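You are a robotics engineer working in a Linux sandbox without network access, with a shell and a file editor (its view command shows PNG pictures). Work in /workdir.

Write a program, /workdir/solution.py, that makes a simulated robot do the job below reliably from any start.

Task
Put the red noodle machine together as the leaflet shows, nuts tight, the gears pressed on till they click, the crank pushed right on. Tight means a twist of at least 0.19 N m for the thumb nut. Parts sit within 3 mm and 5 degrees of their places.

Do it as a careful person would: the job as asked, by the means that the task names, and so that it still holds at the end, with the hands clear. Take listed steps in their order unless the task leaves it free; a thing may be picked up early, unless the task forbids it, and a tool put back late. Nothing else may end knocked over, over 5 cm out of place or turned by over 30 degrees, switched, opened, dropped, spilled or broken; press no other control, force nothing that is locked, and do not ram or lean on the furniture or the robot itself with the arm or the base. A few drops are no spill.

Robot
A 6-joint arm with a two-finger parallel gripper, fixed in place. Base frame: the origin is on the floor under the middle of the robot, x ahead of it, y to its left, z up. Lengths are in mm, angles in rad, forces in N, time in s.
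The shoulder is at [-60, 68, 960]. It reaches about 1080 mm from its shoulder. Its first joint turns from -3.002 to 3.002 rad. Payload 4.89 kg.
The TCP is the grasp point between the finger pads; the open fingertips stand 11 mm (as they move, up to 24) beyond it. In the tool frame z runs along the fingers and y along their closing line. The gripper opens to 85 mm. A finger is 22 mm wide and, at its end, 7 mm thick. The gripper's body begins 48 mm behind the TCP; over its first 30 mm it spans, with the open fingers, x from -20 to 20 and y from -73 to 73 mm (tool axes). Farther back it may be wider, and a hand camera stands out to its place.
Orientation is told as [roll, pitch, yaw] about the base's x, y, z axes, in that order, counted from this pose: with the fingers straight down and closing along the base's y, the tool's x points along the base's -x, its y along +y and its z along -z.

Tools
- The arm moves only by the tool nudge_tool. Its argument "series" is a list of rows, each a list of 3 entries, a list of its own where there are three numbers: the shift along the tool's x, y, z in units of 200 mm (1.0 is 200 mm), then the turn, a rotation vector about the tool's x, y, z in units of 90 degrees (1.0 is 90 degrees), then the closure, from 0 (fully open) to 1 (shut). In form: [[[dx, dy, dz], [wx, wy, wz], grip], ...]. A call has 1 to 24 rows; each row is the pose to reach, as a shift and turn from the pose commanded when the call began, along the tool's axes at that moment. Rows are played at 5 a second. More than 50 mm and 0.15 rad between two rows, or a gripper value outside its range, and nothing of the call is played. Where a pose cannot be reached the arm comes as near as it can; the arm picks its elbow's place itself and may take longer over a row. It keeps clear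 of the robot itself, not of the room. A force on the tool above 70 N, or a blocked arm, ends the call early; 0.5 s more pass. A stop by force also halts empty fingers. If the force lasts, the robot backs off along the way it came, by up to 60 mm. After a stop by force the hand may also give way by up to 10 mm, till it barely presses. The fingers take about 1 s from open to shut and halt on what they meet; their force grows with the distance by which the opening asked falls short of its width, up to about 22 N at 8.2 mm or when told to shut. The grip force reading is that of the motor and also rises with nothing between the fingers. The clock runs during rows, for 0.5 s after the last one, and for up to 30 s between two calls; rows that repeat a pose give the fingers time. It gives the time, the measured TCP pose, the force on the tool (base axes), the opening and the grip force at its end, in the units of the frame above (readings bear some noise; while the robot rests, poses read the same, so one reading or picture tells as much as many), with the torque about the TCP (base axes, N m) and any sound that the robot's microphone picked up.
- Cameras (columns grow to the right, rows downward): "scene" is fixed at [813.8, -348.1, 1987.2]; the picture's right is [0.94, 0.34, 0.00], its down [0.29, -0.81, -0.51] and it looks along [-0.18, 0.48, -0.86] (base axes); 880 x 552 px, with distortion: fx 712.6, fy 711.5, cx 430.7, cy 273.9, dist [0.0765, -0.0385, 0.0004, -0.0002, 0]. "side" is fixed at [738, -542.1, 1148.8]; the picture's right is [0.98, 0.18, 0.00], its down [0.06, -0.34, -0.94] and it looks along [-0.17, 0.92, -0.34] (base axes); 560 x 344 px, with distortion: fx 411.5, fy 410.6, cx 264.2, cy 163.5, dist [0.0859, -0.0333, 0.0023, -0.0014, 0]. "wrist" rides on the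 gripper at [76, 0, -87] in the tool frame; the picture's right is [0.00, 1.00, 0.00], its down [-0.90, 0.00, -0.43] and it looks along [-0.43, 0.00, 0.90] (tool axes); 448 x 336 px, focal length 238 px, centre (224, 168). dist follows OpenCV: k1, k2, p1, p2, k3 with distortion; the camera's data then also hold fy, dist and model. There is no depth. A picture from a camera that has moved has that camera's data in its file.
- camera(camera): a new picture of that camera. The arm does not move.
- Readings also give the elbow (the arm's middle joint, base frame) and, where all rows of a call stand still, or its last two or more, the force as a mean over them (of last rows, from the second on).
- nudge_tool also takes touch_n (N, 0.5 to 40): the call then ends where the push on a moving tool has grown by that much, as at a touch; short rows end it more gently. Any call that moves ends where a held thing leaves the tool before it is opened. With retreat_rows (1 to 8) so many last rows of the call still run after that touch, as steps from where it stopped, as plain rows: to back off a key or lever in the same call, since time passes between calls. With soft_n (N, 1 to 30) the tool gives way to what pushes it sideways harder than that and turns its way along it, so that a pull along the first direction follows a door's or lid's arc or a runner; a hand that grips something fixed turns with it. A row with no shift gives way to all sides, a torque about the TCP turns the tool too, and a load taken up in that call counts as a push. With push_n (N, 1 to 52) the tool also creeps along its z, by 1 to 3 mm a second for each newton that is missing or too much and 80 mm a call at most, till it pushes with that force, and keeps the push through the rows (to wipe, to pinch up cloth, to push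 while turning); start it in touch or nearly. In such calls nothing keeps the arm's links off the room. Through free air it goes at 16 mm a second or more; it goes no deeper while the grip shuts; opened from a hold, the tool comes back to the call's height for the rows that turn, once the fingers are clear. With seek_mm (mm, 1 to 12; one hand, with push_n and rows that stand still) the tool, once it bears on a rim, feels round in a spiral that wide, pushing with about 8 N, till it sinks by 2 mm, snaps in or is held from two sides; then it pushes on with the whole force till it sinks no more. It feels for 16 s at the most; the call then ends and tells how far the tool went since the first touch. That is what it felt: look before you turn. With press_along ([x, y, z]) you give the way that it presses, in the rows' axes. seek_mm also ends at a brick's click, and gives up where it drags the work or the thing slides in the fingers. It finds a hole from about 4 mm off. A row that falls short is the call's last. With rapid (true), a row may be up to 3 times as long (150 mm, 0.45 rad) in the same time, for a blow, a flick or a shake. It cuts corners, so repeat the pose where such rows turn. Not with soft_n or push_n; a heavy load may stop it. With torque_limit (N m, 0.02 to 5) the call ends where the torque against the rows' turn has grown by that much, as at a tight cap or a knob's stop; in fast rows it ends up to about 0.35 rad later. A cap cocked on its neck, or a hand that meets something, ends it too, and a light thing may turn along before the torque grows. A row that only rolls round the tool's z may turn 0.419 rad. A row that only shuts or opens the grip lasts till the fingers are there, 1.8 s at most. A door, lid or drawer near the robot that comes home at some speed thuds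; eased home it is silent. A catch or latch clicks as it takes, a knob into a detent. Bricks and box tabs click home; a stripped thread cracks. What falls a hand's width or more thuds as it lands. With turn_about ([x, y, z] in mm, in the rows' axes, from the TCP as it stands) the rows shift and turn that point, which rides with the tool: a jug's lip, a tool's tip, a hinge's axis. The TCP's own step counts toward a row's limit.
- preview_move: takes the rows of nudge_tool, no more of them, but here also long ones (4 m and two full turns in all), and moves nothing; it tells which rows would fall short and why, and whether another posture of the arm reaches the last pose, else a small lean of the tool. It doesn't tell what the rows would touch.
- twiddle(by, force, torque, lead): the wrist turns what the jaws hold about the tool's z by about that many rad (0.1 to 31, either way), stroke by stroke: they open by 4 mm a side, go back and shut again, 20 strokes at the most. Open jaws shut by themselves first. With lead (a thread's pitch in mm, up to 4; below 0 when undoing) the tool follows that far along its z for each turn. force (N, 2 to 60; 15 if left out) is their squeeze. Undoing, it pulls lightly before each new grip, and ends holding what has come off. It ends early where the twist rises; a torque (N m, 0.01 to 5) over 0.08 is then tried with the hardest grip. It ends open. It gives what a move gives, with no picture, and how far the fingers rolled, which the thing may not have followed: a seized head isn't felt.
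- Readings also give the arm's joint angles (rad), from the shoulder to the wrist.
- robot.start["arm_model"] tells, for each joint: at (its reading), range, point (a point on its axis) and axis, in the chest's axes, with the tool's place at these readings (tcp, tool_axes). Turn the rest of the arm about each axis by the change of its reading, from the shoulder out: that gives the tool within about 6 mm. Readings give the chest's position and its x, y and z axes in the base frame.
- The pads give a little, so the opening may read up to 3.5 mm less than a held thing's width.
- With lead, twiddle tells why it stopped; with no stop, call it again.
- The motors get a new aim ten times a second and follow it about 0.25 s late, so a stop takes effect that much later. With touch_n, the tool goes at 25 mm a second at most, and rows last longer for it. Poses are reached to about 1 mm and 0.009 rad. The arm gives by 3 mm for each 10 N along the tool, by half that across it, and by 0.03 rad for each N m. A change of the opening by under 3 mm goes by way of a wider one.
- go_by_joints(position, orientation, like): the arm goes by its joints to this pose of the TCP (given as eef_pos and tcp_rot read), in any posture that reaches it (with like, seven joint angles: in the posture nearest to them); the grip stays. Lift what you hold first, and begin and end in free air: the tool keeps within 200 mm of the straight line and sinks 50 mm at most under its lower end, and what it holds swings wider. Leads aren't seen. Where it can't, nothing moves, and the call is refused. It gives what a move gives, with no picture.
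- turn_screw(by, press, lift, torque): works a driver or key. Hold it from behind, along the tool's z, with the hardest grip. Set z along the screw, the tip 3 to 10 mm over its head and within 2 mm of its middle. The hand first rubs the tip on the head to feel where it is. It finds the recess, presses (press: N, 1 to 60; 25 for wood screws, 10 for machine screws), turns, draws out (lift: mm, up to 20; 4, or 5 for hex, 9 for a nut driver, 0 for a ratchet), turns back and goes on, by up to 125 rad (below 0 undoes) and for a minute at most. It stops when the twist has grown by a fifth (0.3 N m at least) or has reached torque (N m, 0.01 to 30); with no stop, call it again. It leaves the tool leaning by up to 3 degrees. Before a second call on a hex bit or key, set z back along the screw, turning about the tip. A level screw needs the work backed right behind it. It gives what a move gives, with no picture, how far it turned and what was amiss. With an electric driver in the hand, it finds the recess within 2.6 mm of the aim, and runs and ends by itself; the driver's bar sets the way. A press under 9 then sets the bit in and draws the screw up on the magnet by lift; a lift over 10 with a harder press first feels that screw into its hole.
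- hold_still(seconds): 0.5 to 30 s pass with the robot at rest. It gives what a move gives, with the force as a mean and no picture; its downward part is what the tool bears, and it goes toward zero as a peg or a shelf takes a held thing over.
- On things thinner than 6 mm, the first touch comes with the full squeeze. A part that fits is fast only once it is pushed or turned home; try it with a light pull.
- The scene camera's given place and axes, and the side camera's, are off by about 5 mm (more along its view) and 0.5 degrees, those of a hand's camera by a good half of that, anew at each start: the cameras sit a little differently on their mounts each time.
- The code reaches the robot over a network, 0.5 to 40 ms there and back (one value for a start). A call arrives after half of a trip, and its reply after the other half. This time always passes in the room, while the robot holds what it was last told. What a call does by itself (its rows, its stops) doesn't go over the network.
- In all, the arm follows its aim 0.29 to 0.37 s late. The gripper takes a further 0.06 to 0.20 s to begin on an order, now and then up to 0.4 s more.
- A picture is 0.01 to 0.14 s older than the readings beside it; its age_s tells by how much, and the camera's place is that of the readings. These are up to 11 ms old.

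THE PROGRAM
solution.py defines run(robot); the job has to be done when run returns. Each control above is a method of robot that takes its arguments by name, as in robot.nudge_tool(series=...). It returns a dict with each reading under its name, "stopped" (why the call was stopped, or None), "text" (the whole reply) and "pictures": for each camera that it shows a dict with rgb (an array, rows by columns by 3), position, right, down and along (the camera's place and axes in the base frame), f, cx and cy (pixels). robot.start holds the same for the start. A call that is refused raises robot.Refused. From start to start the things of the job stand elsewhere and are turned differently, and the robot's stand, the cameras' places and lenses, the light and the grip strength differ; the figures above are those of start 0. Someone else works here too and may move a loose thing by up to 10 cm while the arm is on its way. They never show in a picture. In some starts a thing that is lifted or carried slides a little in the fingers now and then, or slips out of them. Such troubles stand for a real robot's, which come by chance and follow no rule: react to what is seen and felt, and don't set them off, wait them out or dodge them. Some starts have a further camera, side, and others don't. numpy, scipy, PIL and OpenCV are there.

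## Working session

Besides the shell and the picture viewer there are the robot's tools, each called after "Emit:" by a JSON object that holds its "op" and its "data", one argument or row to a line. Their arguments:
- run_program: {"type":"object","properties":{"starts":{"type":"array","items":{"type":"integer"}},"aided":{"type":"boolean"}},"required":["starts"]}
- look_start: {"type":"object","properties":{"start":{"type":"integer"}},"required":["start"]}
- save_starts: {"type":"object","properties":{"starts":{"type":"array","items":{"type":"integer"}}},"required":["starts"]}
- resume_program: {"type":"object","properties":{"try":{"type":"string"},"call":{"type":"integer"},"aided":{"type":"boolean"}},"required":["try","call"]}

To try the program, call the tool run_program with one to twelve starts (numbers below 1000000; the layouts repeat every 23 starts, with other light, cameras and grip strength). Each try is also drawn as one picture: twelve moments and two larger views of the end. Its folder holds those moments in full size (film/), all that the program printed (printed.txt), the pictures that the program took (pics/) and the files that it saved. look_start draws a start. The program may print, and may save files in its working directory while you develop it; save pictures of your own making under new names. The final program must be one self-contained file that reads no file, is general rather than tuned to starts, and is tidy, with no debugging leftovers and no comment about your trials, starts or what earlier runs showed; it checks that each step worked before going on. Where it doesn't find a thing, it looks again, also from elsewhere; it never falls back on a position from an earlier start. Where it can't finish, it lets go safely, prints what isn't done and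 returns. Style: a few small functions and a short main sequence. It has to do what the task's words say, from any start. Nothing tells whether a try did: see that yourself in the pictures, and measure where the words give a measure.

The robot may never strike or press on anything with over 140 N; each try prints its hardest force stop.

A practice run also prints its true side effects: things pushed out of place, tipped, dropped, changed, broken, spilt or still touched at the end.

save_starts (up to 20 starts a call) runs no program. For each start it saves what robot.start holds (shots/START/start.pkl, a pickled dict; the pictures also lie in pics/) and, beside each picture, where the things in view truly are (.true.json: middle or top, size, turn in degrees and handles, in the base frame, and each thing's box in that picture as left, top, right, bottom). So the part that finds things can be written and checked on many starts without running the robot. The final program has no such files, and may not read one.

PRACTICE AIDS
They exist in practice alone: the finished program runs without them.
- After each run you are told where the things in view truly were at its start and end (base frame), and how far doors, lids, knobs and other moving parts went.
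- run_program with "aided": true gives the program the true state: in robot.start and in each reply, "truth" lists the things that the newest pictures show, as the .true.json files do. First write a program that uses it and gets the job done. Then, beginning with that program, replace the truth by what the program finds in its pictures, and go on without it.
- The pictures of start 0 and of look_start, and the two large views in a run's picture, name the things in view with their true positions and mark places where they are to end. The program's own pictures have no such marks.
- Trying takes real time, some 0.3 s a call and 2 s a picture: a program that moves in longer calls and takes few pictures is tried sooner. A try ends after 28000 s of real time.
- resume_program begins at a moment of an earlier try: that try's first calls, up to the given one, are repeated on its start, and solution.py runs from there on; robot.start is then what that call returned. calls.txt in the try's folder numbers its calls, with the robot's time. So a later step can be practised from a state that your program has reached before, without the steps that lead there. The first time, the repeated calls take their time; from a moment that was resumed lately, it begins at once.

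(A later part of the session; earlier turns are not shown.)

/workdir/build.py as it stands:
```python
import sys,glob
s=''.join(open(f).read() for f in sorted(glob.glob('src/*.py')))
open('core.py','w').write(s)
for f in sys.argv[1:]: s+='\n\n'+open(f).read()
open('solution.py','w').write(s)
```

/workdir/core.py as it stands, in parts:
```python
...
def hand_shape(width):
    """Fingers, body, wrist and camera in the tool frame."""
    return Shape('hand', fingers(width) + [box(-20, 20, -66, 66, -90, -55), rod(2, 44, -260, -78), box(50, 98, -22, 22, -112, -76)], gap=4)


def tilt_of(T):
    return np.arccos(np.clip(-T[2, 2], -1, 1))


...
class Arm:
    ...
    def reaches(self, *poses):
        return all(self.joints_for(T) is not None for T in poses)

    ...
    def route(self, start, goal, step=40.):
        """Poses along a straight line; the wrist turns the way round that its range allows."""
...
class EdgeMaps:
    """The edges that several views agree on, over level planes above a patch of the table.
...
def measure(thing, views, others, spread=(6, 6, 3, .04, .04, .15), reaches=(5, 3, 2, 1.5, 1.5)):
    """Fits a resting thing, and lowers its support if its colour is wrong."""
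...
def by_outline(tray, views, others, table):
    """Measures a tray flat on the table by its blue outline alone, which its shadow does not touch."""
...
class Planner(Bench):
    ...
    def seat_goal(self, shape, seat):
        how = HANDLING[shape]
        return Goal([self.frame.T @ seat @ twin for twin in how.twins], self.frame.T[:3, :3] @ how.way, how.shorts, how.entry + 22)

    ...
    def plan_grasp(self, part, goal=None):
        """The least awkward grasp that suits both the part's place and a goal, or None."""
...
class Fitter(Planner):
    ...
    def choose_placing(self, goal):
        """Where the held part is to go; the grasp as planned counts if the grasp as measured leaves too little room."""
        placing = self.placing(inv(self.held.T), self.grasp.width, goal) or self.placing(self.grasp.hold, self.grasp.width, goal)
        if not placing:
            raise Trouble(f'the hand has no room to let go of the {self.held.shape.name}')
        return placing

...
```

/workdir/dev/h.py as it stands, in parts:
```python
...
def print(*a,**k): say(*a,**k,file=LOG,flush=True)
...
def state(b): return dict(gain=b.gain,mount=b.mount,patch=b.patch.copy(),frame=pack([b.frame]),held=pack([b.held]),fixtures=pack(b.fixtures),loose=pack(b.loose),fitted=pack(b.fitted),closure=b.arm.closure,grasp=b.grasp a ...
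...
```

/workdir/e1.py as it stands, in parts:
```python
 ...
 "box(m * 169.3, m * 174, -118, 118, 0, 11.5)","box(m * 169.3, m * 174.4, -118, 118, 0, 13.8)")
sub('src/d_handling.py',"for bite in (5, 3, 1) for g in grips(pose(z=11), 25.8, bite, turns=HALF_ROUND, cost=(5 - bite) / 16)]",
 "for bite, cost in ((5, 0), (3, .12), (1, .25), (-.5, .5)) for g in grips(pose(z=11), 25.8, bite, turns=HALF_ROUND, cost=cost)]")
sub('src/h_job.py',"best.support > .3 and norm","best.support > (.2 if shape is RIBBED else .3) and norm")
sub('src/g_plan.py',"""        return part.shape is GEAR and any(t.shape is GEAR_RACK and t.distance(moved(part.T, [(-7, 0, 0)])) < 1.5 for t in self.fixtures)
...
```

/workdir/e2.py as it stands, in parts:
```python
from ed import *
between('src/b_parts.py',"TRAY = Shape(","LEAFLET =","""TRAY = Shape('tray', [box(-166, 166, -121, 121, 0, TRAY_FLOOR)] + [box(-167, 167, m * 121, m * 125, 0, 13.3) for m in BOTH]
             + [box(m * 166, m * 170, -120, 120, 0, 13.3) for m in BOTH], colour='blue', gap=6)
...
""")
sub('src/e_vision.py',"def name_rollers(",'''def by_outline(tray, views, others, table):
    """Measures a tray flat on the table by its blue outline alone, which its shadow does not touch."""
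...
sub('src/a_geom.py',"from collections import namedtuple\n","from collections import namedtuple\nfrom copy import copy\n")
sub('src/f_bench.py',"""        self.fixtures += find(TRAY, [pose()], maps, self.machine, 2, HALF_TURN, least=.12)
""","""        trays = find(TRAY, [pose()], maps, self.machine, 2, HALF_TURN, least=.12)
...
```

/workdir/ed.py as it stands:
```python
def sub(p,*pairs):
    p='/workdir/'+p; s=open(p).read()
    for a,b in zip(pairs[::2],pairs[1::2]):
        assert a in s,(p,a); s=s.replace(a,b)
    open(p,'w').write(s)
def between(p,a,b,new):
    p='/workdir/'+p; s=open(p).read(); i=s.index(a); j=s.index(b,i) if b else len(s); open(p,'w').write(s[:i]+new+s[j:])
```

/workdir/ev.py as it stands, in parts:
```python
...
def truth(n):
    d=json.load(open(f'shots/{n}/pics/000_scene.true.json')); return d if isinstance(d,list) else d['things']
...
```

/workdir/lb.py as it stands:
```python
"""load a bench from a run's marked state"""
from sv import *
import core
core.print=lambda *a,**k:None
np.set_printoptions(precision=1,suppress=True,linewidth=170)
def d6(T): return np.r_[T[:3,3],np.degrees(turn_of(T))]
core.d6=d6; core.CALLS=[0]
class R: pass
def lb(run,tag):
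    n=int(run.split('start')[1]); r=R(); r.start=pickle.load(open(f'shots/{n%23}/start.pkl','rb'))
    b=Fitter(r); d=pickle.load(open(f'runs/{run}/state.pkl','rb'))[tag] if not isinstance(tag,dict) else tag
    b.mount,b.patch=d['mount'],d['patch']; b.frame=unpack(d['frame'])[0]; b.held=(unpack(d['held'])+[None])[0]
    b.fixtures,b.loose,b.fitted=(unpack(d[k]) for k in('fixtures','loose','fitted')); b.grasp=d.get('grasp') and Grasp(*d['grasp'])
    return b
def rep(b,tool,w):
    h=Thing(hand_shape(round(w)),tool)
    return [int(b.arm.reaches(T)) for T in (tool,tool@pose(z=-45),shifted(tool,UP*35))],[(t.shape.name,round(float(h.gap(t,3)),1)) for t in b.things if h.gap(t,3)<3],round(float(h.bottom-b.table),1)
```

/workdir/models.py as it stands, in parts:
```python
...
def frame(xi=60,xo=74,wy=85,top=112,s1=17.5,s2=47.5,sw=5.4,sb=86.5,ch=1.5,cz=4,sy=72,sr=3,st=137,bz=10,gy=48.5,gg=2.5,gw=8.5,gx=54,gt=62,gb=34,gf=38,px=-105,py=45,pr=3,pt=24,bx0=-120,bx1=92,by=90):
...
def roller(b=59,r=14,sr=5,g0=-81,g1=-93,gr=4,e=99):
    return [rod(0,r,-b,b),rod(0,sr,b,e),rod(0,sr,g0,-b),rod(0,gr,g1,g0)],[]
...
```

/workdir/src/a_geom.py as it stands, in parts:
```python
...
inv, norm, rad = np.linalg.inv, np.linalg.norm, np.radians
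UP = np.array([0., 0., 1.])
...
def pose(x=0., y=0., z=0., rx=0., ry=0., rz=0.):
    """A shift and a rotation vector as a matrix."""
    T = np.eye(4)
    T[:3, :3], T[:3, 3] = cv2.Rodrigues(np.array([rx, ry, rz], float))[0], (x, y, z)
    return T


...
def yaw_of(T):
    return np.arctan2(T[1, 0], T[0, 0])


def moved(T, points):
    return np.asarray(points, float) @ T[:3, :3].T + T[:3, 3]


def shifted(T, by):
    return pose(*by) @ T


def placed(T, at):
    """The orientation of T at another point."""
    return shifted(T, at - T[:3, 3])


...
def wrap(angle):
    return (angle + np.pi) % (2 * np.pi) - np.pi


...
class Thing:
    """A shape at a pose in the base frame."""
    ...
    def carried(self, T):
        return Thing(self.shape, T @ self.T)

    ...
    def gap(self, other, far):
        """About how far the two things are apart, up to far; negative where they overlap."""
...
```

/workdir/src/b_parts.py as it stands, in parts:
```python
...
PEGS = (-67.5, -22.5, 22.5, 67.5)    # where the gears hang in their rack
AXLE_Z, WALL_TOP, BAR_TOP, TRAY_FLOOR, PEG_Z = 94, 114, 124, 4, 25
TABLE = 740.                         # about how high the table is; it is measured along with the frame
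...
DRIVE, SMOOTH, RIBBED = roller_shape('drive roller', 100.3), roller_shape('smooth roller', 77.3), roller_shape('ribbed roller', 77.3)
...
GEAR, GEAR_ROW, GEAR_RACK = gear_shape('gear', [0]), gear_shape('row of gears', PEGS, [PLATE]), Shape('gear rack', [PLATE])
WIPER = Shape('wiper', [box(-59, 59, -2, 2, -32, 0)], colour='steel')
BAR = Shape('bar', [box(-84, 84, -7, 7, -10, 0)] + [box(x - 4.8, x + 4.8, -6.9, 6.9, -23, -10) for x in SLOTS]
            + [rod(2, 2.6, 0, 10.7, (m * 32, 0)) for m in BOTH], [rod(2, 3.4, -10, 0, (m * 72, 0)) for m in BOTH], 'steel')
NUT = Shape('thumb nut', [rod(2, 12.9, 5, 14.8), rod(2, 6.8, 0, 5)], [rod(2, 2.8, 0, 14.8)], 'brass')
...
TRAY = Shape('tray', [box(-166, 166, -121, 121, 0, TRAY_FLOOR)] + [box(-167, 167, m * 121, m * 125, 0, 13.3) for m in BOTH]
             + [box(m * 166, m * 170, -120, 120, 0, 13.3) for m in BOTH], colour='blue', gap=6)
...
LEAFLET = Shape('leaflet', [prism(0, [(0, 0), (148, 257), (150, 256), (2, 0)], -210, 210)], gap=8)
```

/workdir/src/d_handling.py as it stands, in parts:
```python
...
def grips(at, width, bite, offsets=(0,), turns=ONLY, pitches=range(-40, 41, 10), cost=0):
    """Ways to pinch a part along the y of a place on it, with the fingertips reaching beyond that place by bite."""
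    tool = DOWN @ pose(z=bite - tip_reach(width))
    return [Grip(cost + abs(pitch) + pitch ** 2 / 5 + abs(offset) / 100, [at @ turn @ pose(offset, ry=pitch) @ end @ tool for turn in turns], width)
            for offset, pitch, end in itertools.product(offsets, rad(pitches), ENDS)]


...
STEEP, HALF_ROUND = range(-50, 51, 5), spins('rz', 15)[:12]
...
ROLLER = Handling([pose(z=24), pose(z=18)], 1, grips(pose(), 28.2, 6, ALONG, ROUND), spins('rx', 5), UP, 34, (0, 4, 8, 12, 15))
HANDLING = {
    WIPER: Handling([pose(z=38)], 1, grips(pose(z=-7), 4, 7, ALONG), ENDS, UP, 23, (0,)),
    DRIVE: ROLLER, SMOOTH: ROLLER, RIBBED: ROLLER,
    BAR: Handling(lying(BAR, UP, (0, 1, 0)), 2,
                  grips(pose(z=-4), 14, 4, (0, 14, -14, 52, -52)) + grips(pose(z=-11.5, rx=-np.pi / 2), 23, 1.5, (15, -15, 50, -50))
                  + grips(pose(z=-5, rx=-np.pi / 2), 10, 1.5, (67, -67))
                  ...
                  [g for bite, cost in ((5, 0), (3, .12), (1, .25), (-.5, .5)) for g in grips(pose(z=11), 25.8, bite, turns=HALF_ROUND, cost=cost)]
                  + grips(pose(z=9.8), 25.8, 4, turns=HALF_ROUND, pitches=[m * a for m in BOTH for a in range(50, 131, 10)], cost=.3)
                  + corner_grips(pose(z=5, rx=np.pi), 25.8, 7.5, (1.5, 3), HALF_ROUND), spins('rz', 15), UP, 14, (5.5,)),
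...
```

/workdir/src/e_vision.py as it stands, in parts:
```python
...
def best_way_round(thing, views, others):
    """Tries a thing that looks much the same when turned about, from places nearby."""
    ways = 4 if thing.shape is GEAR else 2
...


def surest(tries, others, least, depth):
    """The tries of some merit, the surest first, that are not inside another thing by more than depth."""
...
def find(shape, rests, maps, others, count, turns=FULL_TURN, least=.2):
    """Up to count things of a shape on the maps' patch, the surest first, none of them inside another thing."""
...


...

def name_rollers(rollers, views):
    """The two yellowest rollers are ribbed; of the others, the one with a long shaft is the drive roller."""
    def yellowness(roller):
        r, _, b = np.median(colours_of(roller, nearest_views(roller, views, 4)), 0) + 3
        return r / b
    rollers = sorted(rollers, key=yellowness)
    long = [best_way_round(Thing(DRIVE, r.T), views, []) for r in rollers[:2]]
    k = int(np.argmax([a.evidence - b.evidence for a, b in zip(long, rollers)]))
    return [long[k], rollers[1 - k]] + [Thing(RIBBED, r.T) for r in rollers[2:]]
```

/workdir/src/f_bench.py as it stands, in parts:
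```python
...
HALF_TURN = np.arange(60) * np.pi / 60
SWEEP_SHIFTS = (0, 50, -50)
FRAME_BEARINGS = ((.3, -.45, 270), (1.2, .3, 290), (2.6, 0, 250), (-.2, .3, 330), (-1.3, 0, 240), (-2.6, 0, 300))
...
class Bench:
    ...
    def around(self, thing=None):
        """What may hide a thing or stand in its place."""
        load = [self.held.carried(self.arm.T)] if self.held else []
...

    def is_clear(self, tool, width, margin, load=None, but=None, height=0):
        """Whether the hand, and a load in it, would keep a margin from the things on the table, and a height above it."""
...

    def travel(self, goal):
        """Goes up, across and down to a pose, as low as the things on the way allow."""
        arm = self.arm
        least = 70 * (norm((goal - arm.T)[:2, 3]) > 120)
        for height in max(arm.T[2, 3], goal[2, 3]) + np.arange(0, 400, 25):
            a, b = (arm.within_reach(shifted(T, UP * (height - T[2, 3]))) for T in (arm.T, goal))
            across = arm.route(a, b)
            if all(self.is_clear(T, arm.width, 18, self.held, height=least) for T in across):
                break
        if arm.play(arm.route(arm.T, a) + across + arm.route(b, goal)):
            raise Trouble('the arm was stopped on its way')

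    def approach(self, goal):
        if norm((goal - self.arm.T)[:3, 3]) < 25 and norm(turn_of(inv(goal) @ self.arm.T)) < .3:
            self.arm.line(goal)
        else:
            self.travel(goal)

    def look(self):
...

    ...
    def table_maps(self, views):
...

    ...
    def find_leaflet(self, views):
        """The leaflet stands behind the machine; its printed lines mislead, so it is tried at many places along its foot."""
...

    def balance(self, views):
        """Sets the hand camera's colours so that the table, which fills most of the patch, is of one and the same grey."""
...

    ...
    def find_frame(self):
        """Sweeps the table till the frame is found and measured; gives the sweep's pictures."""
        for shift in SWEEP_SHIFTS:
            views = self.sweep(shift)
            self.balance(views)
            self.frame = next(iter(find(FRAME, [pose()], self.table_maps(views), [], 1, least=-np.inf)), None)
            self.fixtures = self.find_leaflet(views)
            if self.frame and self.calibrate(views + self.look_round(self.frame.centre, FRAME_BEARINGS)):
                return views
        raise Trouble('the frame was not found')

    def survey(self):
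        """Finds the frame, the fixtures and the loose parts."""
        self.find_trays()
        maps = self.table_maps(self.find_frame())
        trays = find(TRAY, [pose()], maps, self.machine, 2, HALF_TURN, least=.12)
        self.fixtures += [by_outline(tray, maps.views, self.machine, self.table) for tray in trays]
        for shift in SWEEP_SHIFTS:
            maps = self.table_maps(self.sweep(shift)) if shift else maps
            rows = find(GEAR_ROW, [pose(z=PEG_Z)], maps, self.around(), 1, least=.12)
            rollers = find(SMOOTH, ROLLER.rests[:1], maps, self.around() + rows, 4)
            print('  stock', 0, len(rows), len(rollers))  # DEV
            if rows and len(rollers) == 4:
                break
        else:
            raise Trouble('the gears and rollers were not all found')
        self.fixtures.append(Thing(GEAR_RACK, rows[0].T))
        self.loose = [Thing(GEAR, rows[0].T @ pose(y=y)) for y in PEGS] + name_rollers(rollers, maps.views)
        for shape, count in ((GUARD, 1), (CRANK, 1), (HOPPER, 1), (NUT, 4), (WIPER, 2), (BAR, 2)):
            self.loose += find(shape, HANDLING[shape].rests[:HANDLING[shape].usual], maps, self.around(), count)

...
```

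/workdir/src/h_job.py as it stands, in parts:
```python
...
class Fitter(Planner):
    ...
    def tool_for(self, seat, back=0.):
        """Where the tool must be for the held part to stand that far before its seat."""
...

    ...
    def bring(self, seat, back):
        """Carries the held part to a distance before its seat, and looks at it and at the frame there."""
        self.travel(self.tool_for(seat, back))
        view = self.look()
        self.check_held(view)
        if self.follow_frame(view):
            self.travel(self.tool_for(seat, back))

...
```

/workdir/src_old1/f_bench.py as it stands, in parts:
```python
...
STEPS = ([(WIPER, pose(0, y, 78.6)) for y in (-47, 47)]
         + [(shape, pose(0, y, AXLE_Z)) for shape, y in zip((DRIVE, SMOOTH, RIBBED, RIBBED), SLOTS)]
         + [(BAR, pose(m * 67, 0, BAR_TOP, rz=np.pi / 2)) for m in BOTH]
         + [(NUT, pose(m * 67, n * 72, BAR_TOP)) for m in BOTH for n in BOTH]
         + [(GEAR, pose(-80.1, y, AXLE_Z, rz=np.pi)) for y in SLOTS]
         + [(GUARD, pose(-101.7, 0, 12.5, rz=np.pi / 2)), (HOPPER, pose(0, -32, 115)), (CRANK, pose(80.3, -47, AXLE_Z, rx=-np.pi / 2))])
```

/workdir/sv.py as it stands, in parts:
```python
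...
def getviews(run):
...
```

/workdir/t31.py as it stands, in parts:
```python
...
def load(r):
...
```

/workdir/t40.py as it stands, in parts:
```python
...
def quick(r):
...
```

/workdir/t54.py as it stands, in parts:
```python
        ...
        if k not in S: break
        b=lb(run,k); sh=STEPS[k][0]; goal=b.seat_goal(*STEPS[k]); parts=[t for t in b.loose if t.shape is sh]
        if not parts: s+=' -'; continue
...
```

```bash
cd /workdir && export OMP_NUM_THREADS=1 OPENBLAS_NUM_THREADS=1; cat > e3.py <<'E'
from ed import *
sub('src/b_parts.py',"AXLE_Z, WALL_TOP,","RACK_PITCH = 47                      # how far the rollers lie apart in their rack\nAXLE_Z, WALL_TOP,")
sub('src/e_vision.py',"def name_rollers(",'''def find_rollers(maps, others):
    """The rollers lie side by side in a rack: those of the best row of four through any likely one."""
    rows = []
    for seed in find(SMOOTH, ROLLER.rests[:1], maps, others, 3):
        tries = [best_way_round(Thing(SMOOTH, seed.T @ pose(y=RACK_PITCH * k)), maps.views, others) for k in range(-3, 4)]
        rows += [tries[k:k + 4] for k in range(4)]
    return surest(max(rows, key=lambda row: sum(roller.merit for roller in row), default=[]), others, .2, 1.5)


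def name_rollers(''')
sub('src/f_bench.py',"rollers = find(SMOOTH, ROLLER.rests[:1], maps, self.around() + rows, 4)","rollers = find_rollers(maps, self.around() + rows)",
"""FRAME_BEARINGS)):
                return views
""","""FRAME_BEARINGS)):
                self.fixtures = self.find_leaflet(views)
                return views
""",
"""        least = 70 * (norm((goal - arm.T)[:2, 3]) > 120)
        for height in max(arm.T[2, 3], goal[2, 3]) + np.arange(0, 400, 25):
""","""        least = (LOW if self.held else 70) * (norm((goal - arm.T)[:2, 3]) > 120)
        for height in max(arm.T[2, 3], goal[2, 3]) + np.arange(0, 400, 12):
""",
"""    def approach(self, goal):
""",'''    def carry(self, goal):
        """Keeps the held part low, where a fall does least harm, until it is beside the machine and turned as it has to be."""
        arm, stage = self.arm, None
        movers = [Thing(hand_shape(round(arm.width)), np.eye(4)), self.held]
        low = shifted(goal, UP * (self.table + LOW + 1 - min(m.carried(goal).bottom for m in movers)))
        for T in arm.route(placed(low, np.r_[arm.T[:2, 3], low[2, 3]]), low, step=12):
            if any(m.carried(T).gap(t, 25) < 25 for m in movers for t in self.machine):
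                break
            if self.is_clear(T, arm.width, 18, self.held) and arm.reaches(T, placed(goal, np.r_[T[:2, 3], goal[2, 3]])):
                stage = T
        if stage is not None:
            self.travel(stage)
        self.travel(goal)

    def approach(self, goal):
''',
"SWEEP_SHIFTS =","LOW = 45                             # how high above the table a part is carried\nSWEEP_SHIFTS =")
sub('src/h_job.py',"""        self.travel(self.tool_for(seat, back))
        view = self.look()""","""        self.carry(self.tool_for(seat, back))
        view = self.look()""")
sub('src/d_handling.py',"""                  + grips(pose(z=9.8), 25.8, 4,""","""                  + grips(pose(z=11), 25.8, 4, (5, -5), HALF_ROUND, (0,), .1)
                  + grips(pose(z=9.8), 25.8, 4,""")
E
python3 e3.py; python3 build.py; cat > t68.py <<'E'
from t40 import *
import time
for r in [x[5:] for g in sys.argv[1:] for x in sorted(glob.glob('runs/'+g))]:
    b,V=quick(r); n=int(r[9:]); tr=truth(n%23); maps=b.table_maps(V); t0=time.time()
    b.fixtures=b.find_leaflet(V); L=b.fixtures[0]
    rows=find(GEAR_ROW,[pose(z=25)],maps,b.around(),1,least=.12); t1=time.time(); R=find_rollers(maps,b.around()+rows); t2=time.time()
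    o=[]
    for t in name_rollers(R,V):
        q=min((q for q in tr if q['name']==t.shape.name),key=lambda q:norm(t.centre-q['centre'])); o.append('%.1f/%d'%(norm(t.centre-q['centre']),np.degrees(wrap(yaw_of(t.T)-rad(q['yaw'])+np.pi))))
    b.loose=rows+R; B=find(BAR,HANDLING[BAR].rests,maps,b.around(),2)
    print(n,'leaf',d6(inv(b.patch)@L.T)[[0,1,5]].round(),'%.2f'%L.merit,[round(t.merit*100) for t in R],*o,'bars',[round(min(norm(t.centre-q['centre']) for q in tr if 'bar' in q['name'])) for t in B],'%.0f %.0f s'%(t1-t0,t2-t1),flush=True)
E
(python3 t68.py "026_start4*" "022_start3*" "020_start2*" > o1.txt &) ; python3 t68.py "026_start5*"  "022_start4*"; sleep 60; cat o1.txt
```

```text
50 leaf [-112. -240. -169.] 1.07 [62, 60, 44, 39] 1.3/89 1.4/89 0.5/89 1.0/89 bars [0, 1] 11 11 s
51 leaf [  36. -239. -178.] 1.02 [71, 70, 44, 40] 1.3/89 0.9/89 0.6/89 1.6/89 bars [0, 1] 12 10 s
52 leaf [   3. -234. -173.] 1.07 [63, 61, 43, 42] 1.4/89 0.7/89 1.2/89 1.2/89 bars [1, 1] 11 13 s
53 leaf [  45. -248.  178.] 0.99 [77, 72, 48, 44] 1.3/90 1.6/90 0.5/90 1.2/90 bars [1, 1] 13 8 s
54 leaf [  65. -223. -175.] 1.02 [76, 75, 45, 45] 0.7/90 0.9/90 1.1/90 1.2/90 bars [1, 1] 14 16 s
55 leaf [  92. -252.  177.] 0.96 [79, 77, 56, 56] 0.7/90 1.0/90 0.6/90 1.0/89 bars [2, 1] 19 14 s
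56 leaf [ -79. -227.  175.] 0.99 [53, 49, 45, 37] 1.4/90 1.6/89 0.9/90 1.1/89 bars [1, 1] 20 19 s
57 leaf [   5. -219. -177.] 0.95 [62, 53, 42, 39] 1.4/90 1.1/90 1.0/89 1.5/89 bars [1, 2] 14 12 s
41 leaf [  -3. -203. -177.] 1.01 [69, 68, 45, 43] 1.3/89 1.7/89 1.6/89 1.6/89 bars [1, 1] 13 14 s
42 leaf [  43. -247.  169.] 0.97 [72, 68, 47, 43] 0.2/89 0.7/89 0.5/89 0.9/89 bars [0, 1] 13 16 s
43 leaf [ -26. -233.  175.] 0.44 [66, 66, 50, 45] 1.2/90 1.7/89 2.0/90 1.1/90 bars [2, 2] 15 16 s
44 leaf [ -46. -237. -165.] 1.02 [71, 67, 56, 52] 1.4/89 1.3/89 1.1/89 1.1/89 bars [1, 1] 14 10 s
45 leaf [  18. -179.  177.] 0.86 [58, 54, 48, 45] 1.0/89 1.5/89 0.9/89 1.3/89 bars [1, 1] 14 12 s
Still running in the background as job /tmp/bash_jobs.1000/a0f65f146ba6 (pid 10870).
```

```bash
cd /workdir && sleep 45; cat o1.txt; export OMP_NUM_THREADS=1 OPENBLAS_NUM_THREADS=1; cat > t69.py <<'E'
from t40 import *
import time
for r in sys.argv[1:]:
    b,V=quick(r); n=int(r[9:]); P=inv(b.patch)
    for cal in (0,1):
        for v in V: v.T=v.nominal@(b.mount if cal else np.eye(4))
        behind = EdgeMaps(V, b.patch @ pose(0, -280), (400, 150)); t0=time.time()
        t = find(LEAFLET, [pose()], behind, b.machine, 1, np.pi + rad(np.arange(-21, 22, 3)))[0]; o=[(*d6(P@t.T)[[0,1,5]].round().astype(int).tolist(),round(t.merit*100))]
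        for ax,span in (('y',160),('x',240),('y',40)):
            t=max([measure(Thing(LEAFLET,t.T@pose(**{ax:s})),V,b.machine) for s in range(-span,span+1,10)],key=lambda t:t.merit); o.append((*d6(P@t.T)[[0,1,5]].round().astype(int).tolist(),round(t.merit*100)))
        print(n,cal,*o,'%.0fs'%(time.time()-t0),flush=True)
E
python3 t69.py 022_start43 026_start47 022_start45
```

```text
46 leaf [  38. -252. -175.] 1.06 [60, 58, 42, 41] 0.8/89 0.6/89 1.1/90 0.9/89 bars [1, 1] 12 9 s
47 leaf [ -24. -232.  172.] 0.96 [62, 61, 47, 46] 0.4/90 0.5/90 0.7/90 0.5/90 bars [1, 1] 11 12 s
48 leaf [   8. -215. -179.] 1.04 [61, 54, 46, 42] 1.6/89 0.6/89 1.2/90 0.8/89 bars [0, 1] 10 14 s
49 leaf [ -72. -229.  173.] 0.94 [71, 69, 43, 43] 1.0/90 1.1/90 0.6/90 1.1/90 bars [1, 1] 12 14 s
30 leaf [  49. -244.  178.] 0.94 [75, 69, 51, 48] 1.2/90 1.1/90 0.3/90 0.7/90 bars [1, 2] 15 13 s
34 leaf [   2. -220. -177.] 0.97 [72, 71, 49, 47] 0.4/90 0.5/89 0.5/90 0.4/89 bars [0, 0] 19 16 s
36 leaf [ -33. -175. -179.] 0.94 [76, 65, 52, 50] 1.6/90 1.1/90 1.6/90 1.2/90 bars [1, 0] 22 20 s
37 leaf [-121. -256.  173.] 0.97 [74, 71, 49, 46] 0.9/90 1.6/90 0.9/90 1.1/90 bars [1, 1] 12 12 s
39 leaf [ -38. -204.  180.] 0.99 [67, 65, 43, 43] 1.7/90 1.5/90 0.7/90 1.5/90 bars [1, 2] 13 15 s
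24 leaf [ -37. -200.  172.] 0.72 [58, 54, 42, 34] 0.8/90 0.7/90 0.9/90 0.5/90 bars [1, 1] 13 13 s
26 leaf [ -52. -252.  173.] 0.96 [65, 64, 48, 44] 1.6/90 0.8/90 1.4/90 1.3/90 bars [0, 1] 12 15 s
27 leaf [ -94. -238. -169.] 1.07 [69, 64, 47, 46] 0.6/89 0.4/89 0.7/89 0.8/89 bars [1, 1] 13 13 s
28 leaf [  26. -235. -178.] 1.02 [73, 72, 47, 43] 1.0/89 0.8/89 0.5/89 1.3/89 bars [1, 1] 14 10 s
29 leaf [  23. -228. -173.] 1.02 [71, 69, 52, 46] 0.8/89 0.5/89 0.7/89 1.1/90 bars [1, 1] 9 10 s
43 0 (-63, -227, 175, 88) (-63, -227, 175, 98) (-63, -227, 175, 88) (-63, -227, 175, 98) 4s
43 1 (-26, -233, 175, 44) (-26, -233, 175, 44) (-65, -227, 175, 91) (-65, -227, 175, 101) 4s
47 0 (-133, -217, 172, 42) (-133, -217, 172, 47) (-25, -230, 172, 92) (-25, -230, 172, 93) 3s
47 1 (-24, -232, 172, 96) (-24, -232, 172, 96) (-24, -232, 172, 96) (-24, -232, 172, 96) 4s
45 0 (19, -182, 177, 76) (19, -182, 177, 78) (19, -182, 177, 77) (19, -182, 177, 77) 4s
45 1 (19, -179, 177, 79) (18, -179, 177, 86) (19, -179, 177, 79) (18, -179, 177, 86) 4s
```

```bash
cd /workdir && export OMP_NUM_THREADS=1 OPENBLAS_NUM_THREADS=1; cat > e4.py <<'E'
from ed import *
between('src/f_bench.py',"    def find_leaflet(","    def balance(",'''    def find_leaflet(self, views):
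        """The leaflet stands behind the machine; its printed lines mislead, so it is tried at many places across and along its foot."""
        behind = EdgeMaps(views, self.patch @ pose(0, -280), (400, 150))
        found = find(LEAFLET, [pose()], behind, self.machine, 1, np.pi + rad(np.arange(-21, 22, 3)))
        for way in ((0, 1), (1, 0), (0, 1)):
            slid = [Thing(LEAFLET, t.T @ pose(*np.multiply(way, by))) for t in found for by in range(-200, 201, 10)]
            found = sorted((measure(t, views, self.machine) for t in slid), key=lambda t: t.merit)[-1:]
        return found

''')
E
python3 e4.py; python3 build.py; python3 - <<'E'
s=open('/workdir/lb.py').read()
s+='''
def retray(b,run,_c={}):
    if run not in _c:
        V=getviews(run)[:14]; S=pickle.load(open(f'runs/{run}/state.pkl','rb'))[0]
        for v in V: v.T=v.nominal@b.mount; v.image*=S.get('gain',1.)
        _c[run]=[by_outline(t,V,[b.frame],b.table) if t.shape is TRAY else t for t in b.fixtures]
    b.fixtures=list(_c[run]); return b
'''
open('/workdir/lb.py','w').write(s)
s=open('/workdir/t54.py').read().replace("b=lb(run,k);","b=retray(lb(run,k),run);")
open('/workdir/t54.py','w').write(s)
E
cat > t70.py <<'E'
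"""the carry of every step, offline"""
from lb import *
import time
for run in sys.argv[1:]:
    S=pickle.load(open(f'runs/{run}/state.pkl','rb')); print(run); o=[]
    for k in range(19):
        if f'{k}h' not in S: break
        b=retray(lb(run,f'{k}h'),run); sh,seat=STEPS[k]; goal=b.seat_goal(sh,seat); b.arm.width=b.grasp.width
        b.arm.T=shifted(S[f'{k}h']['source'],UP*35); path=[]
        def play(p,**kw): path.append(p); b.arm.T=p[-1]
        b.arm.play=play; twin,_=b.choose_placing(goal); seat=inv(b.frame.T)@twin; t0=time.time()
        b.carry(b.tool_for(seat@pose(rz=.3),80) if sh is WIPER else b.tool_for(seat,goal.lead)); dt=time.time()-t0
        ok=all(b.arm.reaches(T) for p in path for T in p)
        o.append(f'{k}:'+'+'.join('%dr h%d d%d'%(len(p),max(b.held.carried(T).bottom for T in p)-b.table,norm((p[-1]-p[0])[:2,3])) for p in path)+('' if ok else ' NOREACH')+(' %.0fs'%dt if dt>1.5 else ''))
    print(' | '.join(o),flush=True)
E
(python3 t54.py 026_start48 026_start51 026_start52 026_start53 026_start54 > o1.txt &); python3 t70.py 026_start52 026_start53 026_start54 026_start55 022_start44; sleep 30; cat o1.txt
```

```text
026_start52
0:12r h58 d116+10r h162 d221 | 1:17r h70 d119+8r h162 d143 | 2:15r h58 d152+9r h159 d176 | 3:21r h75 d128+9r h159 d175 | 4:19r h72 d140+7r h159 d117 | 5:21r h76 d148+6r h159 d79 | 6:15r h46 d70+9r h158 d176 | 7:40r h58 d119+11r h159 d263 | 8:7r h46 d127+10r h159 d208 | 9:12r h46 d138+7r h159 d115 | 10:42r h46 d167+10r h160 d239 | 11:37r h46 d236+7r h160 d82 | 12:40r h58 d175+11r h162 d175 | 13:42r h58 d130+12r h162 d225 | 14:39r h58 d151+12r h162 d209 | 15:42r h58 d131+15r h162 d322 | 16:45r h70 d364+11r h161 d188 | 17:15r h46 d119+10r h160 d238 | 18:19r h58 d286+6r h95 d95
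026_start53
0:7r h58 d188+9r h162 d176 | 1:29r h70 d165+10r h162 d200 | 2:7r h58 d167+10r h159 d203 | 3:9r h62 d212+10r h159 d201 | 4:7r h48 d190+10r h159 d214 | 5:9r h51 d179+10r h160 d203 | 6:14r h46 d203+8r h158 d131 | 7:29r h154 d46+11r h158 d258 | 8:37r h46 d177+9r h160 d165 | 9:23r h58 d221+7r h159 d104 | 10:14r h160 d322 | 11:34r h159 d246 | 12:4r h46 d58+14r h162 d291 | 13:5r h47 d47+14r h162 d294 | 14:4r h46 d58+14r h162 d290 | 15:5r h46 d58+14r h162 d316 | 16:16r h160 d226 | 17:27r h46 d154+10r h160 d225 | 18:6r h58 d150+3r h84 d34
026_start54
0:3r h46 d35+11r h162 d271 | 1:5r h46 d107+9r h162 d167 | 2:26r h159 d383 | 3:29r h87 d164+9r h159 d188 | 4:28r h83 d57+11r h171 d220 | 5:30r h75 d140+8r h160 d140 | 6:3r h45 d18+50r h158 d284 | 7:24r h46 d106+7r h159 d118 | 8:9r h46 d191+11r h159 d275 | 9:8r h46 d143+10r h159 d227 | 10:16r h130 d397+7r h160 d106 | 11:10r h46 d106+7r h160 d117 | 12:30r h46 d82+5r h78 d82 | 13:31r h46 d94+6r h114 d82 | 14:30r h46 d119+5r h102 d71 | 15:31r h46 d115+7r h114 d138 | 16:26r h58 d299+8r h137 d47 | 17:30r h46 d107+9r h160 d191 | 18:16r h167 d258
026_start55
0:14r h58 d131+10r h162 d214 | 1:15r h70 d136+8r h162 d126 | 2:14r h59 d139+10r h159 d232 | 3:20r h74 d164+9r h159 d187 | 4:22r h171 d293 | 5:22r h172 d278 | 6:3r h46 d11+7r h158 d103 | 7:24r h70 d323+9r h158 d179 | 8:11r h46 d107+11r h160 d274 | 9:39r h58 d227+7r h159 d83 | 10:24r h94 d11+10r h160 d215 | 11:38r h58 d222+7r h159 d116 | 12:18r h162 d325 | 13:16r h47 d69+13r h162 d255 | 14:18r h162 d311 | 15:17r h48 d71+14r h162 d287 | 16:17r h58 d341+11r h160 d176
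022_start44
0:8r h58 d154+8r h162 d154 | 1:8r h70 d165+10r h162 d224 | 2:11r h58 d174+8r h159 d139 | 3:18r h64 d164+10r h159 d223 | 4:15r h60 d141+11r h159 d258 | 5:17r h51 d83+14r h171 d323 | 6:20r h159 d222 | 7:20r h158 d252 | 8:42r h130 d249+7r h160 d94 | 9:4r h46 d47+10r h160 d239 | 10:9r h46 d46+11r h159 d268 | 11:10r h46 d119+12r h159 d297 | 12:12r h46 d83+13r h162 d262 | 13:13r h46 d81+13r h162 d245 | 14:13r h46 d71+13r h162 d248 | 15:14r h47 d82+12r h162 d246 | 16:12r h58 d200+12r h160 d224 | 17:16r h160 d333 | 18:12r h58 d165+13r h168 d235
48: 0.0 0.0 0.4 0.3 0.0 0.0 0.0 0.1 0.1 0.1 0.1 0.3 7s
```

```bash
cd /workdir && sleep 20; cat o1.txt; export OMP_NUM_THREADS=1 OPENBLAS_NUM_THREADS=1; cat > t71.py <<'E'
from lb import *
for run,k in (('026_start51',10),('026_start48',11)):
    b=retray(lb(run,k),run); goal=b.seat_goal(*STEPS[k])
    for p in b.loose:
        if p.shape is NUT:
            g=b.plan_grasp(p,goal); tool=p.T@g.hold
            print(run,moved(inv(b.patch),p.centre).round(),'gap',[round(p.gap(t,20),1) for t in b.fixtures if t.shape is TRAY],'%.2f'%g.cost,d6(g.hold)[:3],round(np.degrees(tilt_of(tool))),g.opening,[round(Thing(hand_shape(round(w)),tool).gap(t,20),1) for w in (g.opening,26) for t in b.fixtures if t.shape is TRAY])
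E
python3 t71.py; grep -B12 -A8 'wiper did not' runs/026_start{46,48,53}/log.txt | cut -c1-190 | grep -v 'nudge_tool' | cut -d/ -f2- | head -70
```

```text
48: 0.0 0.0 0.4 0.3 0.0 0.0 0.0 0.1 0.1 0.1 0.1 0.3 7s
51: 0.0 0.1 FAIL2 0.2 0.0 0.0 0.0 0.1 0.0 0.0 0.0 - 0.0 44s
52: 0.0 0.0 0.3 0.3 0.0 0.0 0.1 0.4 0.0 0.0 0.0 0.1 0.0 0.0 0.0 0.2 0.6 0.0 1.2 7s
53: 0.0 0.0 0.3 0.3 0.0 0.0 0.0 0.1 0.0 0.0 0.0 0.0 0.0 0.0 0.0 0.0 0.1 0.0 0.4 5s
026_start51 [-482.   24.    7.] gap [20, 20] 0.32 [ 0.8 -3.2 29.5] 8 39.8 [20, 20, 20, 20]
026_start51 [-187.  177.    7.] gap [20, np.float64(1.5)] 0.03 [ 0.  -0.  29.8] 2 39.8 [20, np.float64(2.1), 20, np.float64(2.2)]
026_start48 [-184.  151.   12.] gap [20, np.float64(0.0)] 0.27 [-0.   0.  33.8] 1 39.8 [20, np.float64(2.6), 20, np.float64(1.0)]
026_start46/log.txt-   #116 held [ 0.   0.2 -0.   0.   0.   0.1] 12 [-2.8  0.2  0.1  0.1  3.7 -0. ] 21 w4.0
026_start46/log.txt-  at wiper [-0.1 -1.5 22.2  0.1  0.1 -0.2] tilt 1 short 0
026_start46/log.txt-  pushed [-0.8 -1.   4.9  0.1  0.1 -0.2] [1.3, -4.2, 7.1] [-0.11, 0.05, 0.02]
026_start46/log.txt-   #124 held [ 0.   0.2  0.   0.1 -0.   0.2] 3 [-3.6  0.3  0.   0.  -3.4  0.2] 24 w4.0
026_start46/log.txt-  at wiper [ 0.8  0.6 22.9 -0.2 -0.  -0.1] tilt 0 short 0
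026_start46/log.txt-  pushed [ 0.3  0.5  4.9 -0.2  0.1 -0.1] [1.0, 0.7, 7.1] [-0.03, 0.05, -0.01]
026_start46/log.txt-   #132 held [ 0.  -0.2  0.  -0.   0.  -0.2] 23 [-0.4 -0.2 -0.  -0.1 -3.3 -0.2] 33 w4.0
026_start46/log.txt-  at wiper [-1.5  0.1 22.3  0.4 -0.4 -0.1] tilt 1 short 0
026_start46/log.txt-  pushed [-1.3  0.4  4.8 -0.  -0.1 -0.1] [-8.2, -5.2, 6.8] [-0.1, 0.16, -0.01]
026_start46/log.txt:the wiper did not go in; trying again
026_start46/log.txt-   #144 held [-0.  -0.1  0.  -0.  -0.  -0.1] 38 [ 0.4 -0.1  0.  -0.  -2.9 -0.1] 39 w4.0
026_start46/log.txt-   confirm wiper [ 0.1 -0.5  0. ] z 38.0 0.56 0.52 [-0.6  0.7  0. ]
026_start46/log.txt-  take wiper tilt 0 cost 0.00 (4, 18)
026_start46/log.txt-   confirm wiper [-0.1  0.1  0. ] z 38.0 0.50 0.30 [-0.8  0.5  0. ]
026_start46/log.txt-   #165 held [ 0.   0.1 -0.   0.2 -0.   0. ] 33 [ 0.6  0.1  0.   0.2 -3.1 -0. ] 36 w3.9
026_start46/log.txt-== 0h call 165 cpu 103
026_start46/log.txt-   #168 held [ 0.   0.2 -0.   0.1  0.  -0.2] 38 [ 0.3  0.2 -0.1  0.1  0.2 -0.2] 39 w3.9
--
026_start48/log.txt-   #148 held [-0.  0. -0. -0.  0. -0.] 19 [-3.3  0.1  2.6  0.   4.1 -0.1] 32 w3.8
026_start48/log.txt-  at wiper [ 0.5 -0.3  5.1  0.3 -0.   0.2] tilt 1 short 0
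026_start48/log.txt-  pushed [ 0.1 -0.3  5.   0.5  0.1  0.3] [0.6, -0.6, 8.2] [-0.02, -0.01, -0.02]
026_start48/log.txt-   #155 held [-0.   0.1 -0.   0.   0.  -0.1] 22 [-1.8  0.1  0.   0.   3.8 -0. ] 32 w3.8
026_start48/log.txt-  at wiper [ 0.8  0.4  9.1 -0.2  0.2  0.1] tilt 0 short 0
026_start48/log.txt-  pushed [ 0.7  0.6  4.8 -0.1  0.2  0.2] [-0.1, 2.0, 6.6] [0.03, 0.04, 0.04]
026_start48/log.txt-   #163 held [-0.   0.1 -0.   0.1  0.  -0. ] 22 [-3.7  0.1  0.   0.   3.5  0. ] 30 w3.8
026_start48/log.txt-  at wiper [-1.4 -0.1  4.9  0.2 -0.1  0. ] tilt 1 short 0
026_start48/log.txt-  pushed [-1.3  0.1  4.8  0.2 -0.1  0. ] [-1.6, 0.3, 8.6] [0.07, 0.1, 0.03]
026_start48/log.txt:the wiper did not go in; trying again
026_start48/log.txt-   #173 held [ 0.  -0.1  0.  -0.   0.  -0. ] 30 [ 1.2 -0.1  0.  -0.1 -3.   0. ] 35 w3.8
026_start48/log.txt-   confirm wiper [ 0.4 -0.3  3.2] z 41.2 0.72 0.68 [-0.1 -0.8 -0. ]
026_start48/log.txt-  take wiper tilt 1 cost 0.02 (4, 18)
026_start48/log.txt-   confirm wiper [ 0.  -0.4 -3.2] z 38.0 0.62 0.54 [-0.  -1.5 -0. ]
026_start48/log.txt-   #194 held [0.  0.4 0.  0.1 0.  0.3] 31 [-4.   0.4  0.   0.2  3.4  0.3] 39 w4.1
026_start48/log.txt-== 1h call 194 cpu 100
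026_start48/log.txt-   #198 held [ 0.   0.1 -0.   0.2 -0.  -0.1] 43 [-4.4  0.1 -0.   0.2  3.3 -0. ] 50 w4.1
--
026_start53/log.txt-   #118 held [-0.  -0.   0.  -0.1 -0.   0.1] 37 [-0.  -0.   0.  -0.2 -2.9  0.1] 40 w3.9
026_start53/log.txt-  at wiper [-0.7 -0.4  5.5  0.3 -0.   0.3] tilt 1 short 0
026_start53/log.txt-  pushed [-0.7 -0.1  5.3  0.3  0.1  0.3] [-1.0, 1.2, 7.2] [0.14, -0.03, -0.02]
026_start53/log.txt-   #125 held [ 0.   0.1  0.  -0.  -0.   0.1] 37 [ 0.3  0.1  2.5  0.  -3.1  0.1] 41 w3.9
026_start53/log.txt-  at wiper [ 1.4 -0.3 22.3  0.1  0.3  0.1] tilt 0 short 0
026_start53/log.txt-  pushed [1.1 0.2 5.5 0.1 0.2 0.1] [5.8, 8.8, 7.8] [0.18, -0.05, -0.06]
026_start53/log.txt-   #135 held [-0.   0.   0.   0.  -0.  -0.1] 26 [-3.5  0.   0.1  0.  -3.4 -0. ] 35 w3.9
026_start53/log.txt-  at wiper [-0.9  0.3 22.4 -0.2 -0.3 -0. ] tilt 0 short 0
026_start53/log.txt-  pushed [-0.9  0.3  5.5 -0.3 -0.   0.1] [-8.0, -1.0, 7.1] [0.13, 0.05, -0.05]
026_start53/log.txt:the wiper did not go in; trying again
026_start53/log.txt-   #148 held [0.  0.3 0.  0.  0.  0.1] 39 [ 0.8  0.3  0.1  0.  -3.   0.1] 43 w3.9
026_start53/log.txt-   confirm wiper [-0.4 -1.   0. ] z 38.0 0.71 0.71 [ 0.2  0.1 -0. ]
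026_start53/log.txt-  take wiper tilt 0 cost 0.00 (4, 18)
026_start53/log.txt-   confirm wiper [0.1 0.  0. ] z 38.0 0.69 0.66 [0.4 0.3 0. ]
026_start53/log.txt-   #169 held [0.  0.2 0.  0.2 0.  0. ] 48 [ 0.2  0.2 -0.   0.2 -0.1  0. ] 48 w4.2
026_start53/log.txt-== 0h call 169 cpu 99
026_start53/log.txt-   #172 held [ 0.   0.1 -0.   0.   0.  -0.1] 52 [ 0.3  0.1 -0.   0.  -0.3 -0.1] 53 w4.2
```

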